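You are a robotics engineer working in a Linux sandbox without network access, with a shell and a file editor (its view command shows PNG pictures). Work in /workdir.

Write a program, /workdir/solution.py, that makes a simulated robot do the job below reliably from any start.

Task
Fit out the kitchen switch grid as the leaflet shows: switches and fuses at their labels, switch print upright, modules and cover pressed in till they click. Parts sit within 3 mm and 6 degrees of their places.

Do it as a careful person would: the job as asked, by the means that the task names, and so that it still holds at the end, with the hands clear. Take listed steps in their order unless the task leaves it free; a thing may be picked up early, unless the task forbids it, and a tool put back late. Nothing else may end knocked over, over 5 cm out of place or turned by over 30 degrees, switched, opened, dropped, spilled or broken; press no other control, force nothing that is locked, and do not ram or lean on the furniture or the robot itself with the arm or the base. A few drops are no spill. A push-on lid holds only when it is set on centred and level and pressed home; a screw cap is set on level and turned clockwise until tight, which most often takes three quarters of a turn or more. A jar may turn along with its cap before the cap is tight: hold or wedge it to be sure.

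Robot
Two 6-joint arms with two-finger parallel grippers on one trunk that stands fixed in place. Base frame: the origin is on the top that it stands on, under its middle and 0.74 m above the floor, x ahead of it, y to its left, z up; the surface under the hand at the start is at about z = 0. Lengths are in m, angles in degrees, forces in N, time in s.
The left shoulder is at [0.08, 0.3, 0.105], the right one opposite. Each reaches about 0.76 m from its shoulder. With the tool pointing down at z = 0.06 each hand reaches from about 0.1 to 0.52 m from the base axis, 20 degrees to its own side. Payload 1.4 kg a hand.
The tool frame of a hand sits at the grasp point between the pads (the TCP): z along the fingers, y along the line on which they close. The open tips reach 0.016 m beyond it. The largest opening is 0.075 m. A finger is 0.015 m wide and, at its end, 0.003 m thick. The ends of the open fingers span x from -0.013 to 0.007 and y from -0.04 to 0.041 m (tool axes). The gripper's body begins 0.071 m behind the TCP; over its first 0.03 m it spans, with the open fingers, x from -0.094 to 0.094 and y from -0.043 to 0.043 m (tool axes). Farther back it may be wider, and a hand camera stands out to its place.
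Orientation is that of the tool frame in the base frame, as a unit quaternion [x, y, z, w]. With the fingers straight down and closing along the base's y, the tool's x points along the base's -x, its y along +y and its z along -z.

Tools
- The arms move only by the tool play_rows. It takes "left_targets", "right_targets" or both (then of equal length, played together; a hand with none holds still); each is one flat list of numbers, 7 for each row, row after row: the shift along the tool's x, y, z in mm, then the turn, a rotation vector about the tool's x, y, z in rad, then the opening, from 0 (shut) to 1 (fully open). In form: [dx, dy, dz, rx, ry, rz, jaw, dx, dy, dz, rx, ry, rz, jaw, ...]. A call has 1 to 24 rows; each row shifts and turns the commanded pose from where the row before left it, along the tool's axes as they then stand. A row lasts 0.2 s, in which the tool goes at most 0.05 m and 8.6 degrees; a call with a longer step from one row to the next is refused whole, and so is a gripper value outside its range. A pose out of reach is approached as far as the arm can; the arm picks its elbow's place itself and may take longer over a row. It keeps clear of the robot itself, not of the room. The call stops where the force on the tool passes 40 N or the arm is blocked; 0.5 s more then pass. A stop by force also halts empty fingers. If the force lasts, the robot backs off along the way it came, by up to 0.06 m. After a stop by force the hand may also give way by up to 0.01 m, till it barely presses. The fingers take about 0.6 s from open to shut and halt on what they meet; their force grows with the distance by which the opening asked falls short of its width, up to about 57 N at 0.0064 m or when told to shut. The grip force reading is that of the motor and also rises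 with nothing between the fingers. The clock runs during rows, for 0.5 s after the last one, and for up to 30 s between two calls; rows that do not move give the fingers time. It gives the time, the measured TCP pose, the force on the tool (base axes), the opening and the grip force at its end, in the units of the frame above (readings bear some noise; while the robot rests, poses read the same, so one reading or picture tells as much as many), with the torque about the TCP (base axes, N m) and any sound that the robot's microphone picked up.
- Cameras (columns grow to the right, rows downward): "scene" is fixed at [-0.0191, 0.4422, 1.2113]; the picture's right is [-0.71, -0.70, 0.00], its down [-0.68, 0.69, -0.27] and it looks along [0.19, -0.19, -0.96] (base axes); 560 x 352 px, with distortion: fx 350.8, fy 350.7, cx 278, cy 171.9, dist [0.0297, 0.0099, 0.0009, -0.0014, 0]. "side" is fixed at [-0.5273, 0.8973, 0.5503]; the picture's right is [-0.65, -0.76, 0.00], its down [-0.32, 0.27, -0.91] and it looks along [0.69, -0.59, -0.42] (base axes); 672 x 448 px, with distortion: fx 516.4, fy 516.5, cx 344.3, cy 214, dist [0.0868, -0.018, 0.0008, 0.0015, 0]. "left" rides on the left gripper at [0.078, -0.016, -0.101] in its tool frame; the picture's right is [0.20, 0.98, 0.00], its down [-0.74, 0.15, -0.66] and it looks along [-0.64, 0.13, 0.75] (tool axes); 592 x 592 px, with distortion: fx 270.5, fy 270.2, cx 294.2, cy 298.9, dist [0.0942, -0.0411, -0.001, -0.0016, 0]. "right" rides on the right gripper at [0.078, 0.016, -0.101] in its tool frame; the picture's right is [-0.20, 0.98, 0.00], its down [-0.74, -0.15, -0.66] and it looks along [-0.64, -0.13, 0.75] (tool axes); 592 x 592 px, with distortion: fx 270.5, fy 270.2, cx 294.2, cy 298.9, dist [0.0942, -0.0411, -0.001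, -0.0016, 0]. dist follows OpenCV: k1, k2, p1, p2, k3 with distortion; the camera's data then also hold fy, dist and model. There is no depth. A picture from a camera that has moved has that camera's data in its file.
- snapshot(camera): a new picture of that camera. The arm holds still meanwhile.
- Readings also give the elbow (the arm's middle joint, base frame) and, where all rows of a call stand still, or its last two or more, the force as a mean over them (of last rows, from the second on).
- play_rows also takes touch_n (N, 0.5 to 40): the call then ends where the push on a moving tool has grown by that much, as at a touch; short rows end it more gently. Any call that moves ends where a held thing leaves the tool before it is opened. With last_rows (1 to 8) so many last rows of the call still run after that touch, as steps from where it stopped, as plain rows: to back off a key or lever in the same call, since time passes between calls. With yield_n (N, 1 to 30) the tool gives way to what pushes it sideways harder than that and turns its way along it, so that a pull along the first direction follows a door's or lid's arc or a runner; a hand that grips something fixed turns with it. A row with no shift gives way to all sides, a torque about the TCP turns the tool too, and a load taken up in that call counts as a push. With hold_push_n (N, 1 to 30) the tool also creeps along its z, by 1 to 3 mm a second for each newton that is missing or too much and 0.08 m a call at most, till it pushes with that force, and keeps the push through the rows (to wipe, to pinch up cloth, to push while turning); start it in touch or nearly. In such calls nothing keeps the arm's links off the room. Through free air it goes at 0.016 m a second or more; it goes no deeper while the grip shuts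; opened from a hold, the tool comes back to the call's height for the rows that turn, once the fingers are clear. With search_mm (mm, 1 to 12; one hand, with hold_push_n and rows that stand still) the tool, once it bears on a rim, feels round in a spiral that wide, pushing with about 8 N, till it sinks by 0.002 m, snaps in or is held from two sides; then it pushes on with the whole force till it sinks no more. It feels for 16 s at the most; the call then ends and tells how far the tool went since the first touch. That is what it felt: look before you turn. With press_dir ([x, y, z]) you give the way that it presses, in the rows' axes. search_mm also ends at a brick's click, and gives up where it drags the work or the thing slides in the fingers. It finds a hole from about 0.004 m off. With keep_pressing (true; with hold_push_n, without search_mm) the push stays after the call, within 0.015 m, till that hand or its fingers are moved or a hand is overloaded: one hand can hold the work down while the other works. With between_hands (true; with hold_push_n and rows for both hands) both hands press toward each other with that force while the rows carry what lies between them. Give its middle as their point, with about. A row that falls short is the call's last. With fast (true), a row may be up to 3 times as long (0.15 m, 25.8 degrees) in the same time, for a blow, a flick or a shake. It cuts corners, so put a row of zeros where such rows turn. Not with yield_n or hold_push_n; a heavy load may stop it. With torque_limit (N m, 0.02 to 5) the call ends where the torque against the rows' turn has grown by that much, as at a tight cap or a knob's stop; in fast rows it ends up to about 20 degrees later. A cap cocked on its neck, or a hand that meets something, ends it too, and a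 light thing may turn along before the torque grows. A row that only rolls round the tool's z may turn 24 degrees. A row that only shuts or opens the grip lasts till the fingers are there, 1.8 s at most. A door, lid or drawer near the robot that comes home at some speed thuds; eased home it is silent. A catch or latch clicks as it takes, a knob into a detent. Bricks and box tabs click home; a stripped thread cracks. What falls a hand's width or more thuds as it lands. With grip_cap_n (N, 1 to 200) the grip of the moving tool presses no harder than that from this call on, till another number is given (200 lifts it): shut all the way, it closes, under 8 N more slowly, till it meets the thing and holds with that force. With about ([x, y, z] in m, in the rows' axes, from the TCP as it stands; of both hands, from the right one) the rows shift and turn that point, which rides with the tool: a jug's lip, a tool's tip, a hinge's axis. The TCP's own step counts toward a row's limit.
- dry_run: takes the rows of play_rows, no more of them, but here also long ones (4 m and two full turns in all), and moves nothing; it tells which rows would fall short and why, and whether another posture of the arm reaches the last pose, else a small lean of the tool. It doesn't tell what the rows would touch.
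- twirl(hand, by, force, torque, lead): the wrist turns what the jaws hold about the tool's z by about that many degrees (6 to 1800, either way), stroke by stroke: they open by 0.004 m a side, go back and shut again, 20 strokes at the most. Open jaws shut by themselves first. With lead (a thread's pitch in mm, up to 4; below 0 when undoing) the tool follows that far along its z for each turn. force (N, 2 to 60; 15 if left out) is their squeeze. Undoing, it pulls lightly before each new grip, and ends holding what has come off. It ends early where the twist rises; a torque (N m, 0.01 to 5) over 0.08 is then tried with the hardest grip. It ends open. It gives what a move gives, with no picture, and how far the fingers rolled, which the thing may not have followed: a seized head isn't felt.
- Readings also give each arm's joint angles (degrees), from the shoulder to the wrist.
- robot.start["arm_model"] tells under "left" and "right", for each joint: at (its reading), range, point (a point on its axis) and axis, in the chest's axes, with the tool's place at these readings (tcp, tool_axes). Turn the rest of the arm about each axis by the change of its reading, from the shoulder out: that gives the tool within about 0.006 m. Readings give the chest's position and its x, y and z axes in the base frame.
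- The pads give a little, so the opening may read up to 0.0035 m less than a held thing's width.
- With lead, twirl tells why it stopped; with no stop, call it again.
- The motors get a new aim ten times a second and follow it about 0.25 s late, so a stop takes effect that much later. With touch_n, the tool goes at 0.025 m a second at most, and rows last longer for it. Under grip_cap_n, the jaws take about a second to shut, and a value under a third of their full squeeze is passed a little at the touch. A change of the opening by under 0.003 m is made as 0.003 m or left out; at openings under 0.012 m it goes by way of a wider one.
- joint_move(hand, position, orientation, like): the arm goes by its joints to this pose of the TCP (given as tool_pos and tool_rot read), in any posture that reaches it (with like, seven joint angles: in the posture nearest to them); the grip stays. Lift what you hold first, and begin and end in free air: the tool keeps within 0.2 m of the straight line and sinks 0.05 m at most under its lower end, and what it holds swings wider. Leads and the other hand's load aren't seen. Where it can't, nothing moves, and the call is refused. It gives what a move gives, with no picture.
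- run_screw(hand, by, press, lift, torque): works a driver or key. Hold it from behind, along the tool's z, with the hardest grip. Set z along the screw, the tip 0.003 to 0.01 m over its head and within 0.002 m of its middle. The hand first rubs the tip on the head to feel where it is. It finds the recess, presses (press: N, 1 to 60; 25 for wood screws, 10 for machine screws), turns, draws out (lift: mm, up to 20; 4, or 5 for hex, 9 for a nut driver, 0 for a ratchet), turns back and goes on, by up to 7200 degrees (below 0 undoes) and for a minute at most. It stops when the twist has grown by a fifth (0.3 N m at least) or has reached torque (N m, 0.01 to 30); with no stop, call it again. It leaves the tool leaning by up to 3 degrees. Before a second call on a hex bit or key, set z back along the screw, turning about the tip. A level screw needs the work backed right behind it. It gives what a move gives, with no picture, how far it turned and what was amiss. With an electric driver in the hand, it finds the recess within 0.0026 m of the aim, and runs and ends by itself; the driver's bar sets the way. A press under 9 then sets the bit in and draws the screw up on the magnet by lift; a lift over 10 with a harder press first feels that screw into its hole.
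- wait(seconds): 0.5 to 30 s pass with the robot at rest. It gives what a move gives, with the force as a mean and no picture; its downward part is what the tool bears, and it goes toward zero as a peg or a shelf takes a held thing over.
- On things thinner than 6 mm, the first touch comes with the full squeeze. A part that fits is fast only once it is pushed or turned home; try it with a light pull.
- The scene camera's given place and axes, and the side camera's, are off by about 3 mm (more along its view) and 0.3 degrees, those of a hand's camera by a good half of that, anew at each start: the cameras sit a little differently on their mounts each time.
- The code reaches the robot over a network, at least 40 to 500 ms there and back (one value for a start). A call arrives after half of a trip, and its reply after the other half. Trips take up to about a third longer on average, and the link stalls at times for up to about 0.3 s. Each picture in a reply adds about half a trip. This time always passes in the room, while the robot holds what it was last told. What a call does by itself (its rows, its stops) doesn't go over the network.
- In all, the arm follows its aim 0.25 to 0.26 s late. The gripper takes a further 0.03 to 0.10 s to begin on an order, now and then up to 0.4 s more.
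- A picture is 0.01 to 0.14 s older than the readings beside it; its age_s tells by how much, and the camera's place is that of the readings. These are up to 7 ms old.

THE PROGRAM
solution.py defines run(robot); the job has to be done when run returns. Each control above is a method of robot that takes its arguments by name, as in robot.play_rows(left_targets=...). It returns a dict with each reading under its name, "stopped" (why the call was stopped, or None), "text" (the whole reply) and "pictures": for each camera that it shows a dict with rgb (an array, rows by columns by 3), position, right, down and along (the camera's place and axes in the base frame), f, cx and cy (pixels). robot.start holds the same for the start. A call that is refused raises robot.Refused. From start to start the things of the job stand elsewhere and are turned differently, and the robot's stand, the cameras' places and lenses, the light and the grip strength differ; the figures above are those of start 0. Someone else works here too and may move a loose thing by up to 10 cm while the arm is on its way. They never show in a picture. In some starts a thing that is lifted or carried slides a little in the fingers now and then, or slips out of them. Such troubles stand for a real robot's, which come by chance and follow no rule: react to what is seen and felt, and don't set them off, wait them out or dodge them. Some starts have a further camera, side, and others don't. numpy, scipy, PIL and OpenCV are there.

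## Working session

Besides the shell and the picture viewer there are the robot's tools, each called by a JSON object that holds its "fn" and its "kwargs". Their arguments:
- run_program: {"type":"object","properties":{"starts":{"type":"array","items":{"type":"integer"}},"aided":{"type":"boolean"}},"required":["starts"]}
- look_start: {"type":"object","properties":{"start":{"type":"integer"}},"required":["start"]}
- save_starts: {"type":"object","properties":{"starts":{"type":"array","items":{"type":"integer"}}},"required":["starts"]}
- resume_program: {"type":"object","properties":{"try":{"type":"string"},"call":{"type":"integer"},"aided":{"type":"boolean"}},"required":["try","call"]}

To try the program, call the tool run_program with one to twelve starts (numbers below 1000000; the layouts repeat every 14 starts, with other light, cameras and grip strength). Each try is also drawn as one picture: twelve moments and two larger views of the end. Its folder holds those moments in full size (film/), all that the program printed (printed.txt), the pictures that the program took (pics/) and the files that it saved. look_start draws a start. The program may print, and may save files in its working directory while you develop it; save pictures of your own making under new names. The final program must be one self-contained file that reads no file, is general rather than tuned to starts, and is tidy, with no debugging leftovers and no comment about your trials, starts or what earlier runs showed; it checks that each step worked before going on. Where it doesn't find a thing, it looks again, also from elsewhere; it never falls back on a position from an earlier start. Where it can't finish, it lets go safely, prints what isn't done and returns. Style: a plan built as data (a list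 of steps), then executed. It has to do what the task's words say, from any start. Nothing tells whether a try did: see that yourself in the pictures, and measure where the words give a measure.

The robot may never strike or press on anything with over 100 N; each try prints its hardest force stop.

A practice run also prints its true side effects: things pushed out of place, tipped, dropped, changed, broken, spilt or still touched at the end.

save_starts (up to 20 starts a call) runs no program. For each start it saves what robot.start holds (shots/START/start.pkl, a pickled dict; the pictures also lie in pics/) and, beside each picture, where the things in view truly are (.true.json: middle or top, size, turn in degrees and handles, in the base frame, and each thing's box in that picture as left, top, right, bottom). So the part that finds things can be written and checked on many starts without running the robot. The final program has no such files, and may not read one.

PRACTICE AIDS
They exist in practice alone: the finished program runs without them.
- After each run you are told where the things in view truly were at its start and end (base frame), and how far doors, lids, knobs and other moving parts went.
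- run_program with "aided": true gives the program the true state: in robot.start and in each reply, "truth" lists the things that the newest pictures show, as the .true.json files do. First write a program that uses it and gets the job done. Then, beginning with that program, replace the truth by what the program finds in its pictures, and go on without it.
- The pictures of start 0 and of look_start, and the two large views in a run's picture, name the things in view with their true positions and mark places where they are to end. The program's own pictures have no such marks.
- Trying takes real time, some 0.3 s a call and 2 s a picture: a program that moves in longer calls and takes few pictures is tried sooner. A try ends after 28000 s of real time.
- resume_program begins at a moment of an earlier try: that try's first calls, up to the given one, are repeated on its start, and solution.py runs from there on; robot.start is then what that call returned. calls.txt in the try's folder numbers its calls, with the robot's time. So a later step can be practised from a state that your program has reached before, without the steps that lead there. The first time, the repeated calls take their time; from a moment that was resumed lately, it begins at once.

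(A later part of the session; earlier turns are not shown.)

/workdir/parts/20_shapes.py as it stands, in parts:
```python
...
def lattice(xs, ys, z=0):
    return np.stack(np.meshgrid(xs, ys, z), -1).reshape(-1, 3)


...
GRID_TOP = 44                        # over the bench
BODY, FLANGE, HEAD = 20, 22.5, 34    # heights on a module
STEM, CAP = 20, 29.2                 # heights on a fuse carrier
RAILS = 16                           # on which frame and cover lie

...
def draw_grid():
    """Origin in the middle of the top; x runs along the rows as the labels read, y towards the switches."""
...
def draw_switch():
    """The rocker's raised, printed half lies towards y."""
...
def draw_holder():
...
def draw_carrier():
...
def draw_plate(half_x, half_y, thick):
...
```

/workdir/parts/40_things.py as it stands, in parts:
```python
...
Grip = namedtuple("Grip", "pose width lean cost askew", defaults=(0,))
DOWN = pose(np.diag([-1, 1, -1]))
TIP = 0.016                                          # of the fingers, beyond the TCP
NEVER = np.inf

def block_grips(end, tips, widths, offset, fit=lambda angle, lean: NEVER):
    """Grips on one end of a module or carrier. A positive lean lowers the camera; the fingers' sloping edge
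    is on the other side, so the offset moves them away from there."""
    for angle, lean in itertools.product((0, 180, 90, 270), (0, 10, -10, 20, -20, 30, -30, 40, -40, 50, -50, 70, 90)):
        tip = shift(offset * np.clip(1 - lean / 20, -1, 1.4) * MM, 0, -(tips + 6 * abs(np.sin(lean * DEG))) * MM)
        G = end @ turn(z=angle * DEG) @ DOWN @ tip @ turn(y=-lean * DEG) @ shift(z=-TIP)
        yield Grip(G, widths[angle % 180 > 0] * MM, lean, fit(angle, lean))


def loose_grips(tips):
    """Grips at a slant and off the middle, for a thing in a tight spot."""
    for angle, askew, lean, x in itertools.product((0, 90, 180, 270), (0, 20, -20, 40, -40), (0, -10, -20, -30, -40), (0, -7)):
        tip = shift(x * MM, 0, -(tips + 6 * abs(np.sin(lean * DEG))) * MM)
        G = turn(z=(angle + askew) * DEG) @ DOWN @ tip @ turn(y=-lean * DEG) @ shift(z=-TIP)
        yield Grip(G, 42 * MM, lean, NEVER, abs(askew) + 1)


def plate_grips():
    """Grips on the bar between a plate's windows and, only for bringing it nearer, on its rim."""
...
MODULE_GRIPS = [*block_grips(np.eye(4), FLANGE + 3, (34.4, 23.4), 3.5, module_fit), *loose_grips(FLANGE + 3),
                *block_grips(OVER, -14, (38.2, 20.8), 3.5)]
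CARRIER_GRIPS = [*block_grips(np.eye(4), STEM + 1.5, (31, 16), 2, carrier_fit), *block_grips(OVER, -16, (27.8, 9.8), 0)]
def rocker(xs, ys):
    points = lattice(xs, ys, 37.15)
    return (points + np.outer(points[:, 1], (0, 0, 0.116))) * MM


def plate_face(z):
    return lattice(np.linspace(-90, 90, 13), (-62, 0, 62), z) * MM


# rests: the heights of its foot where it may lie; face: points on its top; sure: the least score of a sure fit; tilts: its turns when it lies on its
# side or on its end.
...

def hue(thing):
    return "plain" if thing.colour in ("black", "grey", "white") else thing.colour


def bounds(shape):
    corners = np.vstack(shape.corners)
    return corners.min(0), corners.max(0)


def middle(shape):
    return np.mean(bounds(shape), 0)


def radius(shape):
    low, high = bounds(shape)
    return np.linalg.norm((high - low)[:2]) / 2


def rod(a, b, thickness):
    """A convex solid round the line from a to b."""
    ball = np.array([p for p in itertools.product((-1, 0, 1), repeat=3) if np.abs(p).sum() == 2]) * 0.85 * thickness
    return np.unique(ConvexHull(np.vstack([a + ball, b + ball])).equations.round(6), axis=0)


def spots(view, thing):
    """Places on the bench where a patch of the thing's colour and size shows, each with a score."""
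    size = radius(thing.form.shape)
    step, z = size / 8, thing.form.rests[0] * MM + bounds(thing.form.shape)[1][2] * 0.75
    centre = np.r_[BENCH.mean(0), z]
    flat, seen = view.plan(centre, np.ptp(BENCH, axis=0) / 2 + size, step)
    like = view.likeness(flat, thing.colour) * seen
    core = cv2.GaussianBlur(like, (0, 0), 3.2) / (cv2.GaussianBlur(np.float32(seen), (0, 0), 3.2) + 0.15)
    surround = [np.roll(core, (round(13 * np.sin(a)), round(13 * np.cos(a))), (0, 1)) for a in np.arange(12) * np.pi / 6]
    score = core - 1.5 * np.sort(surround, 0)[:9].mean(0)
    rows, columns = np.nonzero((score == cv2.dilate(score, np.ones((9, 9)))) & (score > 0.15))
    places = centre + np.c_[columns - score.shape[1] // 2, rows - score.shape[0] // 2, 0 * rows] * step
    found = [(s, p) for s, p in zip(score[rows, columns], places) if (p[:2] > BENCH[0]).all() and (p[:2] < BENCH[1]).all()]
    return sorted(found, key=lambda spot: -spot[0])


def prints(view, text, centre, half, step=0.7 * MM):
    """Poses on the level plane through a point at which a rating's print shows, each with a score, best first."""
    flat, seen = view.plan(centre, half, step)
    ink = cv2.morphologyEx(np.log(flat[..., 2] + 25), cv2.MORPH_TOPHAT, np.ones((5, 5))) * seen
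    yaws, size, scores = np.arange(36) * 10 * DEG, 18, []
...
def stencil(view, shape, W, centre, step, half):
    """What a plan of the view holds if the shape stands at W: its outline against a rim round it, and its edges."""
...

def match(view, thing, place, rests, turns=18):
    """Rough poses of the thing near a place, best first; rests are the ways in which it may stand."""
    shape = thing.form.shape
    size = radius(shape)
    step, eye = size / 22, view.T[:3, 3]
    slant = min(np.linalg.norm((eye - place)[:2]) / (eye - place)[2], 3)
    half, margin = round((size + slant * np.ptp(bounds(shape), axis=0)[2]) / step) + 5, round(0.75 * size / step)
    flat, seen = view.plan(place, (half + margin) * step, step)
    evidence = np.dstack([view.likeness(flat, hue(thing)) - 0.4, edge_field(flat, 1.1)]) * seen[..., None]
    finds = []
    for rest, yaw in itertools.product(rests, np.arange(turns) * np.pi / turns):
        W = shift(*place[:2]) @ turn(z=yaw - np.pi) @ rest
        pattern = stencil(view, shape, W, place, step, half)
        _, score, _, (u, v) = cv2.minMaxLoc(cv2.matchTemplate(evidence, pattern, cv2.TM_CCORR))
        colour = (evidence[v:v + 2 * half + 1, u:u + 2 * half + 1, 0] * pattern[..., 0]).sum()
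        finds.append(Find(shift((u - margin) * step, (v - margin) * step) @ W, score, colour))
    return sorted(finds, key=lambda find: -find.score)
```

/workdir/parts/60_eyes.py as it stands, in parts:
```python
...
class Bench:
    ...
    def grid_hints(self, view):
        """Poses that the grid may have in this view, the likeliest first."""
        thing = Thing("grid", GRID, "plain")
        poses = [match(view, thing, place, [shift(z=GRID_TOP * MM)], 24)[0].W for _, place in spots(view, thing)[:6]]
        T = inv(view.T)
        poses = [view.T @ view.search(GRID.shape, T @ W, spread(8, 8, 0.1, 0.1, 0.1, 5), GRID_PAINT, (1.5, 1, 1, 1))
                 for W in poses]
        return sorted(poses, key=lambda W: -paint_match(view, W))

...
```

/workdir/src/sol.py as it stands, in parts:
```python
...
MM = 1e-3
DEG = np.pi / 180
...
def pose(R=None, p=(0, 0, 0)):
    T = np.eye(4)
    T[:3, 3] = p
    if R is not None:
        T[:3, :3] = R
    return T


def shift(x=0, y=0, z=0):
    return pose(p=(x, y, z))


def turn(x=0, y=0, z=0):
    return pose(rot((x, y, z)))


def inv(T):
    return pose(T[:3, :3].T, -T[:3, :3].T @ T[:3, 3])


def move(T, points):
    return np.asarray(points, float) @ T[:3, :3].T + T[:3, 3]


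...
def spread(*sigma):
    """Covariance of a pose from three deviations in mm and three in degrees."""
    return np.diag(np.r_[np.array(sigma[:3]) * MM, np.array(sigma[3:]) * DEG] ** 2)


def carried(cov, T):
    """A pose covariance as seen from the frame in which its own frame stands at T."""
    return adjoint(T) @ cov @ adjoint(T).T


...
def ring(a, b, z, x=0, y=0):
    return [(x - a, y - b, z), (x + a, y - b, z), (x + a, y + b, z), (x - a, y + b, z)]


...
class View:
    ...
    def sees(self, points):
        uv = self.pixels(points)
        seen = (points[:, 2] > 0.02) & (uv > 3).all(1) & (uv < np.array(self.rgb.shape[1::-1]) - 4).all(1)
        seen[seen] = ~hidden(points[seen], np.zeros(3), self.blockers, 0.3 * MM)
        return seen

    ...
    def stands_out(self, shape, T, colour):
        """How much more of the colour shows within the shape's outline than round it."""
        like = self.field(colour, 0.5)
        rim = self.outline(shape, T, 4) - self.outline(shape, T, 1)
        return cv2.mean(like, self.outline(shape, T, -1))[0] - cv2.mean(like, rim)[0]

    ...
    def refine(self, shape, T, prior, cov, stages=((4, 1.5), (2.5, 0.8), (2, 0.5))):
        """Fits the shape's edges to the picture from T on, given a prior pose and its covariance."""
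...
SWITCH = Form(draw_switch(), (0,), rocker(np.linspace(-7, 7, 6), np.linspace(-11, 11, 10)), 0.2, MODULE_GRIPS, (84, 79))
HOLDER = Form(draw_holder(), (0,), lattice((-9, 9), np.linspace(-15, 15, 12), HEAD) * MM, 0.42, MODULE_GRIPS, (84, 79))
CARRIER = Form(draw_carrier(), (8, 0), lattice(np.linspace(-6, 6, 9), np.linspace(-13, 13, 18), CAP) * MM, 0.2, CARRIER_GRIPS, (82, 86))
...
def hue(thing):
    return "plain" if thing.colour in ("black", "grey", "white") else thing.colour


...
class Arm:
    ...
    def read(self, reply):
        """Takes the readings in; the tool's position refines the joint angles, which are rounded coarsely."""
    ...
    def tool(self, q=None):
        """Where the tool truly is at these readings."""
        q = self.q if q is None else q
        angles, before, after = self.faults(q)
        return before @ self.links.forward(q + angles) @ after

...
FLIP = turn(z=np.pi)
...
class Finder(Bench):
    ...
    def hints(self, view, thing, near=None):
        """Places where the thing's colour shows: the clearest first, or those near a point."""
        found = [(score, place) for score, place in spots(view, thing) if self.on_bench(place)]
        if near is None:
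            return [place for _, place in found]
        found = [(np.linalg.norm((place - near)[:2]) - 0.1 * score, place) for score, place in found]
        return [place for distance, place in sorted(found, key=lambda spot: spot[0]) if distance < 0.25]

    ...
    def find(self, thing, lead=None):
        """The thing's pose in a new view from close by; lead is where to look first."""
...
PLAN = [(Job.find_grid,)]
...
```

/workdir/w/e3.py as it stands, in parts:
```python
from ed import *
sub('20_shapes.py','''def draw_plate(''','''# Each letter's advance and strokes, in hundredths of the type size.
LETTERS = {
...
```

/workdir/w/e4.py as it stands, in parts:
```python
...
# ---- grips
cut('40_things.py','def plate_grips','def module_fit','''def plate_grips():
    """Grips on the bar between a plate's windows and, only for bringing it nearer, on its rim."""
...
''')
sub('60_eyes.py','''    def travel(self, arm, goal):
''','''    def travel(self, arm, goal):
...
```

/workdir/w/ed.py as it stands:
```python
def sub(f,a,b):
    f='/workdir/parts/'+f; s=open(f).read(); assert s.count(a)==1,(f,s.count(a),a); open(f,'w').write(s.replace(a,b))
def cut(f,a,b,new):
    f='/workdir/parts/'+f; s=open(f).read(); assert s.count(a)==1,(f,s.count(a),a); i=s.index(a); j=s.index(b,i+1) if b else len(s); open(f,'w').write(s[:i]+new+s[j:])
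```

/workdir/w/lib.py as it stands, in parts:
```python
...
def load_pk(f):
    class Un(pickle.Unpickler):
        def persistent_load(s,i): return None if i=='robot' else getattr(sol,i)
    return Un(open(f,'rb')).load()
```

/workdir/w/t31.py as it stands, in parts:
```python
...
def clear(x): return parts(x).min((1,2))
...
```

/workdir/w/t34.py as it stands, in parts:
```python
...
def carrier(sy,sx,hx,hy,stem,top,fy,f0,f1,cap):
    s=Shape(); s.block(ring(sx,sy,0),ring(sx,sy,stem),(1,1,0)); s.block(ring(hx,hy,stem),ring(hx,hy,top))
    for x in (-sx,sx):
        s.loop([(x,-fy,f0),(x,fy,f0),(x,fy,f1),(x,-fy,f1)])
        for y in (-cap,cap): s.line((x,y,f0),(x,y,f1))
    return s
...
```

```bash
cd /workdir/w && cat > t54.py <<'E'
from lib import *
import time
def lying(shape,R):
    p=move(R,np.vstack(shape.corners)); c=move(R,middle(shape)); return shift(-c[0],-c[1],-p[:,2].min())@R
def falls(form,side,end,over):
    Rs=[turn(y=side*DEG),FLIP@turn(y=side*DEG),turn(x=end*DEG),FLIP@turn(x=end*DEG),turn(x=over*DEG)]
    return [np.eye(4)]+[lying(form.shape,R) for R in Rs]
RESTS={id(SWITCH):falls(SWITCH,84,78,173.4),id(HOLDER):falls(HOLDER,84,78,180),id(CARRIER):falls(CARRIER,81,85,180)}
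KIND={'oven':1,'hob':2,'hood':3,'microwave':4,'fridge':5,'washer':6,'fuse':7,'thirteen':13,'three':14,'five':17}
def cases():
    for st in (5,8):
        job,data=load_pk(f'/workdir/runs/021_start{st}/drops.pkl')
        for k,place,n,views,truth in data:
            for v in views:
                v.T=v.arm.tool(v.q)@v.arm.camera
                yield st,job,v,truth
if __name__=='__main__':
  out=[]
  for st,job,v,truth in cases():
    for t in truth:
        kind=KIND.get(t['name'].split()[0]); c=np.array(t['centre'])
        if kind is None or np.linalg.norm((c-v.place)[:2])>0.09 or c[2]<0: continue
        if t['tilt']<5 and v.n%3: continue
        th=PLAN[kind][1]; sh=th.form.shape
        if v.sees(move(inv(v.T),c+np.array(ring(.012,.012,0)))).mean()<1: continue
        t0=time.time(); hs=job.hints(v,th,v.place); d=[np.linalg.norm((p-c)[:2]) for p in hs]
        if not d or min(d)>0.025: print(st,v.n,t['name'],t['tilt'],'NO HINT',np.round(min(d+[9]),3)); continue
        i=int(np.argmin(d)); R=RESTS[id(th.form)]
        res=[]
        for r in R:
            f=match(v,th,hs[i],[r])[0]; T=inv(v.T)@f.W; ray=np.r_[inv(T)[:3,3]/np.linalg.norm(T[:3,3]),0,0,0]
            fit=v.refine(sh,T,T,carried(spread(3,3,2,2,2,6),pose(f.W[:3,:3].T))+np.outer(ray,ray)*0.008**2)
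            res.append((f.score,fit.score,v.stands_out(sh,fit.T,hue(th)),fit.T))
        a=np.array([r[:3] for r in res]); b=int(np.argmax(a[:,1]+.3*a[:,2]))
        W=v.T@res[b][3]
        out.append((st,v.n,kind,t['tilt'],a,[r[3] for r in res]))
        print(st,v.n,t['name'][:6],t['tilt'],'rank',i,'best',b,'m',a[:,0].round(2),'e',a[:,1].round(2),'o',a[b,2].round(2),((move(W,middle(sh))-c)/MM).round(0))
    v.fields.clear()
  pickle.dump(out,open('t54.pkl','wb'))
E
python t54.py > t54.txt; wc -l t54.txt; awk '$4>5' t54.txt | cut -c1-150 | awk 'NR%2==0' | head -70
```

```text
83 t54.txt
5 37 oven s 84 rank 0 best 1 m [0.96 1.43 1.08 0.85 0.86 1.09] e [0.23 0.54 0.26 0.16 0.19 0.33] o 0.94 [-3. -0.  1.]
5 57 thirte 81 rank 0 best 2 m [0.96 0.82 0.77 0.79 0.81 0.8 ] e [0.55 0.4  0.69 0.38 0.27 0.29] o 0.56 [ 4. -1. -3.]
5 59 thirte 81 rank 0 best 2 m [1.2  0.92 0.9  0.85 0.88 0.91] e [0.42 0.41 0.65 0.36 0.43 0.32] o 0.68 [ 4.  0. -2.]
5 106 hob sw 84 rank 0 best 1 m [0.91 1.1  1.05 0.98 0.86 0.93] e [0.27 0.51 0.27 0.22 0.27 0.33] o 0.81 [-2. -1. -2.]
5 111 hob sw 84 rank 0 best 1 m [0.9  1.29 0.98 0.89 0.88 1.06] e [0.27 0.54 0.26 0.19 0.22 0.29] o 0.9 [-3. -2. -1.]
5 129 five a 0 rank 0 best 0 m [0.94 0.72 0.71 0.66 0.76 0.69] e [0.51 0.34 0.35 0.39 0.47 0.46] o 0.55 [ 4. -2. -3.]
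5 134 thirte 81 rank 2 best 0 m [1.17 0.82 0.7  0.76 0.79 0.84] e [0.44 0.4  0.2  0.2  0.3  0.25] o 0.65 [ 0.  4. -3.]
5 178 thirte 81 rank 0 best 0 m [1.13 0.81 0.8  0.79 0.85 0.92] e [0.55 0.33 0.33 0.33 0.43 0.36] o 0.8 [  1.   2. -10.]
5 198 five a 0 rank 0 best 0 m [1.25 0.78 0.78 0.93 0.91 0.86] e [0.66 0.33 0.34 0.44 0.46 0.5 ] o 0.76 [ 2. -1. -1.]
5 220 thirte 81 rank 5 best 0 m [0.7  0.65 0.64 0.61 0.62 0.74] e [0.39 0.27 0.32 0.37 0.26 0.37] o 0.47 [-2.  2. -9.]
5 222 thirte 81 rank 2 best 0 m [0.85 0.63 0.66 0.81 0.78 0.75] e [0.44 0.35 0.29 0.36 0.36 0.28] o 0.61 [  2.   2. -12.]
5 225 thirte 81 rank 2 best 2 m [0.98 0.64 0.65 0.75 0.68 0.77] e [0.45 0.43 0.6  0.22 0.24 0.27] o 0.39 [ 3. -1. -3.]
8 56 thirte 25 rank 0 best 0 m [0.67 0.49 0.44 0.54 0.64 0.6 ] e [0.4  0.23 0.17 0.35 0.3  0.32] o 0.29 [  6.   1. -11.]
8 61 thirte 25 rank 0 best 0 m [0.72 0.5  0.52 0.56 0.55 0.61] e [0.46 0.25 0.27 0.27 0.32 0.34] o 0.35 [  3.   3. -13.]
8 79 five a 12 rank 1 best 0 m [1.29 0.78 0.73 0.97 1.03 1.03] e [0.5  0.25 0.32 0.4  0.38 0.41] o 0.97 [  6.  -7. -20.]
8 130 thirte 25 rank 4 best 0 m [0.75 0.51 0.52 0.64 0.64 0.68] e [0.42 0.31 0.31 0.37 0.39 0.39] o 0.47 [  6.  -3. -13.]
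8 132 five a 0 rank 0 best 0 m [1.19 0.83 0.81 0.86 0.85 0.99] e [0.59 0.29 0.37 0.34 0.4  0.46] o 0.78 [ 4. -1. -5.]
8 135 thirte 25 rank 3 best 0 m [0.53 0.44 0.43 0.61 0.5  0.5 ] e [0.42 0.13 0.16 0.28 0.35 0.24] o 0.26 [ 4.  4. -5.]
8 135 five a 0 rank 0 best 0 m [1.32 0.71 0.68 1.   0.97 0.97] e [0.69 0.29 0.2  0.4  0.49 0.39] o 0.92 [ 3. -0. -5.]
8 152 fuse m 84 rank 0 best 1 m [0.8  1.1  0.91 0.67 0.84 0.83] e [0.29 0.58 0.22 0.29 0.29 0.37] o 0.7 [ 3.  0. -2.]
8 157 fuse m 84 rank 0 best 1 m [0.83 1.12 0.93 0.96 0.81 0.89] e [0.21 0.52 0.22 0.31 0.19 0.28] o 0.78 [ 3. -1. -4.]
8 180 five a 0 rank 0 best 0 m [1.4  0.82 0.82 1.13 1.11 0.98] e [0.49 0.27 0.26 0.42 0.42 0.38] o 0.87 [ 4. -1. -9.]
8 182 thirte 25 rank 1 best 0 m [0.86 0.54 0.58 0.64 0.59 0.75] e [0.38 0.31 0.26 0.33 0.3  0.35] o 0.57 [  6.   2. -12.]
8 185 thirte 25 rank 3 best 0 m [0.75 0.64 0.55 0.59 0.62 0.69] e [0.51 0.29 0.32 0.35 0.3  0.31] o 0.32 [  3.   1. -11.]
8 224 thirte 25 rank 1 best 0 m [0.7  0.64 0.55 0.72 0.66 0.61] e [0.45 0.22 0.23 0.26 0.34 0.27] o 0.32 [ 5.  3. -9.]
8 229 thirte 25 rank 1 best 0 m [0.75 0.54 0.53 0.58 0.6  0.57] e [0.44 0.4  0.34 0.32 0.27 0.33] o 0.35 [  1.   2. -14.]
8 250 oven s 84 rank 0 best 1 m [0.98 1.27 1.1  1.   0.97 0.95] e [0.16 0.41 0.27 0.25 0.26 0.3 ] o 0.94 [2. 0. 0.]
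8 290 thirte 25 rank 1 best 0 m [0.82 0.55 0.55 0.66 0.67 0.72] e [0.38 0.28 0.26 0.32 0.31 0.37] o 0.53 [ 5.  2. -8.]
8 295 thirte 25 rank 0 best 0 m [0.76 0.53 0.54 0.65 0.55 0.57] e [0.4  0.29 0.19 0.26 0.3  0.24] o 0.58 [ 5.  4. -6.]
8 313 three amp fuse carrier 81 NO HINT 0.026
8 315 three  81 rank 0 best 1 m [0.82 1.02 0.82 0.69 0.76 0.7 ] e [0.33 0.62 0.39 0.28 0.25 0.22] o 0.74 [  5.  -1. -10.]
8 318 three  81 rank 0 best 1 m [0.87 1.08 0.9  0.84 0.86 0.99] e [0.34 0.66 0.34 0.31 0.3  0.39] o 0.64 [  4.  -1. -10.]
```

```bash
cd /workdir/w && python - <<'E'
import re,glob,numpy as np,collections
np.set_printoptions(precision=2,suppress=True,linewidth=200)
sc=collections.defaultdict(list); red=collections.defaultdict(list)
for f in glob.glob('/workdir/runs/0[12][0-9]_start*/log.txt'):
    if int(f.split('/')[3][:3])<19: continue
    last=None
    for l in open(f):
        m=re.match(r'\[(\d+)\]\s+measure part \d+ ([\d.]+)',l)
        if m: last=float(m[2])
        m=re.match(r'\[\d+\] (\w.*?) \[.*\] \S+ (\(|None)',l)
        if m and last: sc[m[1]].append(last)
        m=re.match(r'\[\d+\]\s+genuine \d+ (\d+ A) fuse carrier \w+ \[.*?\] \[(.*)\]',l)
        if m: red[m[1]].append([float(x) for x in m[2].split()])
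for k,v in sc.items(): print(k,np.sort(v)[:8],np.median(v))
for k,v in red.items(): v=np.array(v); print(k,len(v),'redness',np.percentile(v[:,3],[0,5,50,95,100]),'bright',np.percentile(v[:,2],[0,5,50,95,100]),'outline',np.percentile(v[:,1],[0,5,50,95,100]))
E
```

```text
oven switch [0.38 0.41 0.46 0.46 0.48 0.49 0.5  0.52] 0.47
hob switch [0.44 0.48 0.49 0.5  0.51 0.51 0.52 0.56] 0.515
hood switch [0.31 0.32 0.43 0.45 0.46 0.47] 0.44
microwave switch [0.44 0.45 0.51 0.51 0.53 0.55 0.64] 0.51
fridge switch [0.39 0.43 0.43 0.44 0.49 0.5  0.53 0.53] 0.46499999999999997
washer switch [0.43 0.43 0.54 0.54 0.54 0.59] 0.54
fuse module [0.47 0.48 0.5  0.5  0.51 0.52 0.52 0.52] 0.55
13 A fuse carrier [0.43 0.44 0.46 0.46 0.47 0.49 0.5  0.5 ] 0.47
3 A fuse carrier [0.48 0.51 0.52 0.52 0.54] 0.52
5 A fuse carrier [0.5  0.55] 0.525
locking frame [0.51 0.51 0.51 0.51 0.64 0.66] 0.51
fuse carrier [0.32 0.37 0.39 0.4  0.41 0.42 0.45 0.46] 0.46
cover [0.74] 0.74
13 A 37 redness [0.1  0.12 0.19 0.24 0.24] bright [-1.04 -1.02 -0.62 -0.27 -0.06] outline [0.03 0.1  0.43 0.58 0.61]
3 A 34 redness [-0.2  -0.18  0.65  0.79  0.82] bright [-1.39 -1.35 -0.56 -0.25 -0.11] outline [ 0.   -0.    0.69  0.74  0.76]
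5 A 13 redness [-0.2  -0.18 -0.11  0.75  0.77] bright [-1.32 -1.23 -0.78 -0.29 -0.12] outline [0.   0.   0.62 0.88 0.9 ]
```

```bash
cd /workdir/w && python - <<'E'
import cv2
im=cv2.imread('/workdir/shots/3/pics/000_side.png') if __import__('os').path.exists('/workdir/shots/3/pics/000_side.png') else None
import glob
print(glob.glob('/workdir/w/*leaf*'), glob.glob('/workdir/runs/00[1-3]*'))
im=cv2.imread('/workdir/runs/020_start26/film/'+sorted(__import__('os').listdir('/workdir/runs/020_start26/film'))[1]); print(im.shape)
cv2.imwrite('a.png',cv2.resize(im[0:110,150:340],None,fx=4,fy=4,interpolation=cv2.INTER_CUBIC))
E
```

```text
[] ['/workdir/runs/003_start0', '/workdir/runs/002_start3']
(400, 640, 3)
```

View /workdir/w/a.png

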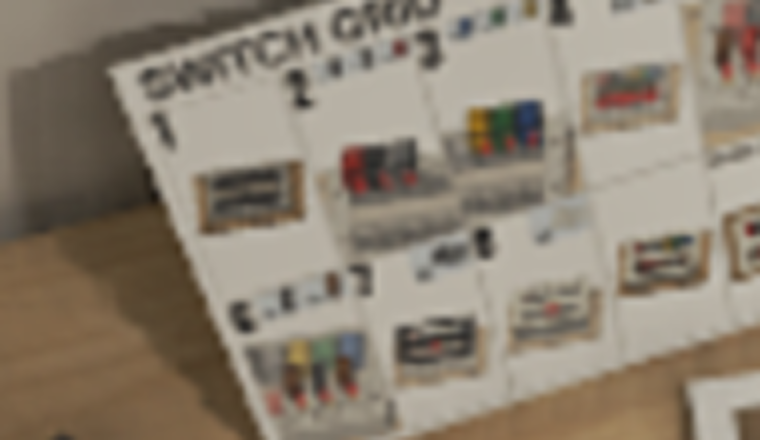

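```bash
cd /workdir && for s in 16 17; do sed -n '/=== step 19/,$p' runs/020_start$s/log.txt | grep -v "genuine\|measure grid\|drift\|errors" | head -$((s==16?48:17)) | cut -c1-120; done; grep -h seated runs/020_*/log.txt | awk '{print $3}' | sort -n | head -5 | xargs;  grep -h seated runs/020_*/log.txt | tr -d '[]' | awk '{print $6}' | sort -n | xargs
```

```text
[701] === step 19 t 1124.5 real 1226
[704]   measure part 704 0.64 [ 0.01  0.01 -0.02 -0.07 -0.07 -0.  ] ('at', array([427.9 , 521.51,  16.6 ]), np.float64(-
[704] locking frame [0.43 0.52 0.02] -83.7005 ('left', np.float64(0.7949560822445343), 0)
[706]   measure part 706 0.68 [-0.06  0.98  0.21 -0.06  0.03 -0.01] ('at', array([428.79, 521.7 ,  16.79]), np.float64(-
[706] pick 0.0043 0.2101
[714] opening 0.0314 [-0.3 -0.6  0.5] [ 0.42  0.   -0.42 -0.    0.12 -0.  ]
[715] gauge 0.67 [ 0.3  -0.17 -0.1  -0.05 -0.24 -0.26] 0.0314
[719] miss [-3.78  1.15 17.55 -0.25  0.57 -0.26]
[723] miss [ 0.23  0.3  -0.41  0.01 -0.4  -0.08]
[725] === step 20 t 1167.0 real 1276
[727] lies 0.69 [-0.09 -0.25 -0.78  0.91 -0.37 -0.56]
[730] touch [-0.24  0.66  0.62  0.21  0.16 -0.02] [ 0.1 -0.9  2.3] False
[731]     press 10 [265.5  202.39  67.14] [-0.4 -0.3 12. ] 0
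[732]     press 15 [265.24 202.19  66.77] [ 1.1 -0.6 15.8] 0
[735] lies 0.64 [-0.12 -0.07 -0.63  0.54 -0.19 -0.49]
[735] === step 21 t 1179.2 real 1309
[737]   measure part 737 0.74 [-4.26  0.03 -0.03 -0.01  0.25  0.32] ('at', array([419.93, -56.73,  16.15]), np.float64(-
[737] cover [ 0.42 -0.06  0.02] -89.5971 ('left', np.float64(4.958527176499043), 20)
[739]   measure part 739 0.78 [ 0.75  0.01  0.88  0.14 -0.1   0.02] ('at', array([419.89, -57.41,  16.79]), np.float64(-
[739] pick 0.0036 0.4578
[743] opening 0.0314 [ 3.  -2.9  0. ] [-0.11 -0.   -0.5   0.    0.    0.  ]
[744] gauge 0.74 [-0.33 -0.13 -0.59 -0.02 -0.08 -0.04] 0.0314
[747] miss [-1.61 -0.68 14.96  0.66  0.3  -0.18]
[756] miss [-0.37 -0.76 -0.32  0.11 -0.03  0.55]
[764] miss [-0.35  0.33  0.05  0.11  0.26 -0.05]
[766] === step 22 t 1219.5 real 1353
[768] lies 0.82 [ 0.61 -0.18  0.41  0.45 -0.34  0.  ]
[771] touch [-0.89  0.54 -1.41 -0.14 -0.    0.11] [0.  0.4 5.1] False
[772]     press 10 [265.43 207.56  74.86] [ 0.8 -0.1 13.8] 0
[773]     press 15 [265.05 207.78  74.32] [-0.7  0.5 17.6] 0
[774]     press 20 [263.54 208.55  71.07] [ 1.9  1.1 20.7] 1
[777] lies 0.8 [ 0.33 -0.29 -0.32  0.63 -0.11  0.03]
[779] end t 1241.3 real 1375 cpu 126
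[1069] === step 19 t 1776.8 real 1953
[1073]   measure part 1073 0.66 [-0.15  0.21 -0.06 -0.23  0.26 -0.2 ] ('at', array([419.72, 236.25,  16.46]), np.float64
[1073] locking frame [0.42 0.24 0.02] -103.3406 ('left', np.float64(0.5034098630398137), 0)
[1075]   measure part 1075 0.64 [-0.16  0.33 -0.18  0.07  0.3  -0.01] ('at', array([420.01, 236.2 ,  16.27]), np.float64
[1075] pick 0.0013 0.6017
[1081] opening 0.0315 [-0.4  1.2 -0.4] [ 0.06 -0.    0.1   0.   -0.04 -0.  ]
[1082] gauge 0.69 [ 0.02  0.01 -0.16  0.11 -0.1  -0.17] 0.0315
[1085] miss [ 3.54  0.66 14.26  0.01 -0.25 -0.3 ]
[1094] miss [ 1.22  0.16 -0.69 -0.18 -0.25  0.32]
[1101] miss [ 0.41 -0.51 -0.75 -0.08  0.04  0.05]
[1109] miss [-0.5   0.45 -0.07 -0.05  0.07  0.15]
[1117] miss [ 0.24 -0.3  -0.24  0.05  0.08  0.05]
[1119] === step 20 t 1846.0 real 2040
[1121] lies 0.65 [ 0.3   0.17 -0.59  0.32 -0.3  -0.12]
[1124] touch [ 0.1  -0.37 -1.34 -0.12 -0.18 -0.04] [ 0.5 -0.7  0.3] False
[1125]     press 10 [265.17  -3.61  66.21] [-0.3  0.8 10.6] 0
[1126]     press 15 [264.55  -4.    65.48] [ 1.2 -0.7 15.3] 0
0.43 0.46 0.47 0.49 0.51
-0.29 -0.29 -0.2 -0.18 -0.14 -0.07 -0.06 0.02 0.03 0.03 0.07 0.09 0.12 0.12 0.14 0.15 0.16 0.19 0.24 0.26 0.29 0.29 0.3 0.31 0.32 0.38 0.41 0.41 0.44 0.47 0.47 0.5 0.5 0.51 0.54 0.55 0.62 0.67 0.71 0.81 0.87 0.99 1.01 1.14 1.22 1.47 1.82 5.12
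```

```bash
cd /workdir/w && cat > e6.py <<'E'
from ed import *
# ---- things
cut('40_things.py','def block_grips','def loose_grips','''def block_grips(end, tips, widths, offset, fit=lambda angle, lean: NEVER):
    """Grips on one end of a module or carrier. A positive lean lowers the camera; the fingers' sloping edge
    is on the other side, so the offset moves them away from there."""
    leans = [0] + [side * lean for lean in (10, 20, 30, 40, 50, 60, 80) for side in (1, -1)]
    for angle, lean in itertools.product((0, 180, 90, 270), leans):
        depth = tips + 6 * abs(np.sin(lean * DEG))
        tip = shift(offset * np.clip(1 - lean / 20, -1, 1.4) * MM, 0, -depth * MM)
        G = end @ turn(z=angle * DEG) @ DOWN @ tip @ turn(y=-lean * DEG) @ shift(z=-TIP)
        yield Grip(G, widths[angle % 180 > 0] * MM, lean, fit(angle, lean))


''')
cut('40_things.py','# rests: the heights','def hue(','''def bounds(shape):
    corners = np.vstack(shape.corners)
    return corners.min(0), corners.max(0)


def middle(shape):
    return np.mean(bounds(shape), 0)


def radius(shape):
    low, high = bounds(shape)
    return np.linalg.norm((high - low)[:2]) / 2


def lowest(shape, W):
    return move(W, np.vstack(shape.corners))[:, 2].min()


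def resting(shape, R):
    """The shape turned by R, lying on the bench with its middle over the origin."""
    return shift(*-move(R, middle(shape))[:2], -lowest(shape, R)) @ R


def tumbles(side, end, over):
    """A thing's turns when it lies on a side, on an end or upside down."""
    return [turn(y=side * DEG), turn(y=-side * DEG), turn(x=end * DEG), turn(x=-end * DEG), turn(x=over * DEG)]


def stands(W):
    return W[2, 2] > 0.8


# supports: the heights at which its foot stands; face: points on its top; sure: the least score of a sure fit;
# sway: the tilt from which it safely drops back onto its foot.
Form = namedtuple("Form", "shape supports face sure grips tumbles sway", defaults=((), (), 0))
SWITCH = Form(draw_switch(), (0,), rocker(np.linspace(-7, 7, 6), np.linspace(-11, 11, 10)), 0.25,
              MODULE_GRIPS, tumbles(84, 78, 173.4), 14)
HOLDER = Form(draw_holder(), (0,), lattice((-9, 9), np.linspace(-15, 15, 12), HEAD) * MM, 0.42,
              MODULE_GRIPS, tumbles(84, 78, 180), 14)
CARRIER = Form(draw_carrier(), (8, 0), lattice(np.linspace(-6, 6, 9), np.linspace(-13, 13, 18), CAP) * MM, 0.2,
               CARRIER_GRIPS, tumbles(81, 85, 180), 7)
FRAME = Form(draw_plate(100, 71, 4), (RAILS, 0), plate_face(4), 0.3, list(plate_grips()))
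COVER = Form(draw_plate(104, 74, 5), (RAILS, 0), plate_face(5), 0.3, list(plate_grips()))
GRID = Form(draw_grid(), (GRID_TOP,), None, 0.3)
POCKET = lattice((-2, 0, 2), np.linspace(-9, 9, 7), HEAD) * MM

Thing = namedtuple("Thing", "name form colour rating", defaults=(None,))
Find = namedtuple("Find", "W score colour")
BENCH = np.array([(-0.05, -0.9), (0.53, 0.9)])


''')
cut('40_things.py','''def bounds(shape):
    corners = np.vstack(shape.corners)
    return corners.min(0), corners.max(0)


def middle(shape):
    return np.mean(bounds(shape), 0)


def radius(shape):
    low, high = bounds(shape)
    return np.linalg.norm((high - low)[:2]) / 2


def rod''','def rod(a, b, th','')
sub('40_things.py','thing.form.rests[0]','thing.form.supports[0]')
cut('40_things.py','def match(view','    shape = thing.form.shape\n    size','''def match(view, thing, place, rests, keep, turns=18):
    """Rough poses of the thing near a place, best first: so many for each of the ways in which it may rest."""
''')
cut('40_things.py','    finds = []\n    for rest, yaw',None,'''    finds = []
    for rest in rests:
        tried = []
        for yaw in np.arange(turns) * np.pi / turns:
            W = shift(*place[:2]) @ turn(z=yaw - np.pi) @ rest
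            pattern = stencil(view, shape, W, place, step, half)
            _, score, _, (u, v) = cv2.minMaxLoc(cv2.matchTemplate(evidence, pattern, cv2.TM_CCORR))
            colour = (evidence[v:v + 2 * half + 1, u:u + 2 * half + 1, 0] * pattern[..., 0]).sum()
            tried.append(Find(shift((u - margin) * step, (v - margin) * step) @ W, score, colour))
        finds += sorted(tried, key=lambda find: -find.score)[:keep]
    return sorted(finds, key=lambda find: -find.score)


''')
sub('60_eyes.py','[shift(z=GRID_TOP * MM)], 24)','[shift(z=GRID_TOP * MM)], 1, 24)')
sub('20_shapes.py','RAILS = 16                           # on which frame and cover lie','RAILS, TRAY = 16, 17                 # on which frame and cover lie, and in which the carriers stand') if 'RAILS = 16' in open('/workdir/parts/20_shapes.py').read() else None
E
grep -n "RAILS = " ../parts/*.py; python e6.py; tail -5 ../parts/40_things.py; grep -n "^def " ../parts/40_things.py
```

```text
../parts/20_shapes.py:61:RAILS = 16                           # on which frame and cover lie
            tried.append(Find(shift((u - margin) * step, (v - margin) * step) @ W, score, colour))
        finds += sorted(tried, key=lambda find: -find.score)[:keep]
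    return sorted(finds, key=lambda find: -find.score)


10:def block_grips(end, tips, widths, offset, fit=lambda angle, lean: NEVER):
21:def loose_grips(tips):
29:def plate_grips():
40:def module_fit(angle, lean):
44:def carrier_fit(angle, lean):
54:def rocker(xs, ys):
59:def plate_face(z):
63:def bounds(shape):
68:def middle(shape):
72:def radius(shape):
77:def lowest(shape, W):
81:def resting(shape, R):
86:def tumbles(side, end, over):
91:def stands(W):
114:def hue(thing):
118:def rod(a, b, thickness):
124:def spots(view, thing):
140:def prints(view, text, centre, half, step=0.7 * MM):
159:def stencil(view, shape, W, centre, step, half):
181:def match(view, thing, place, rests, keep, turns=18):
```

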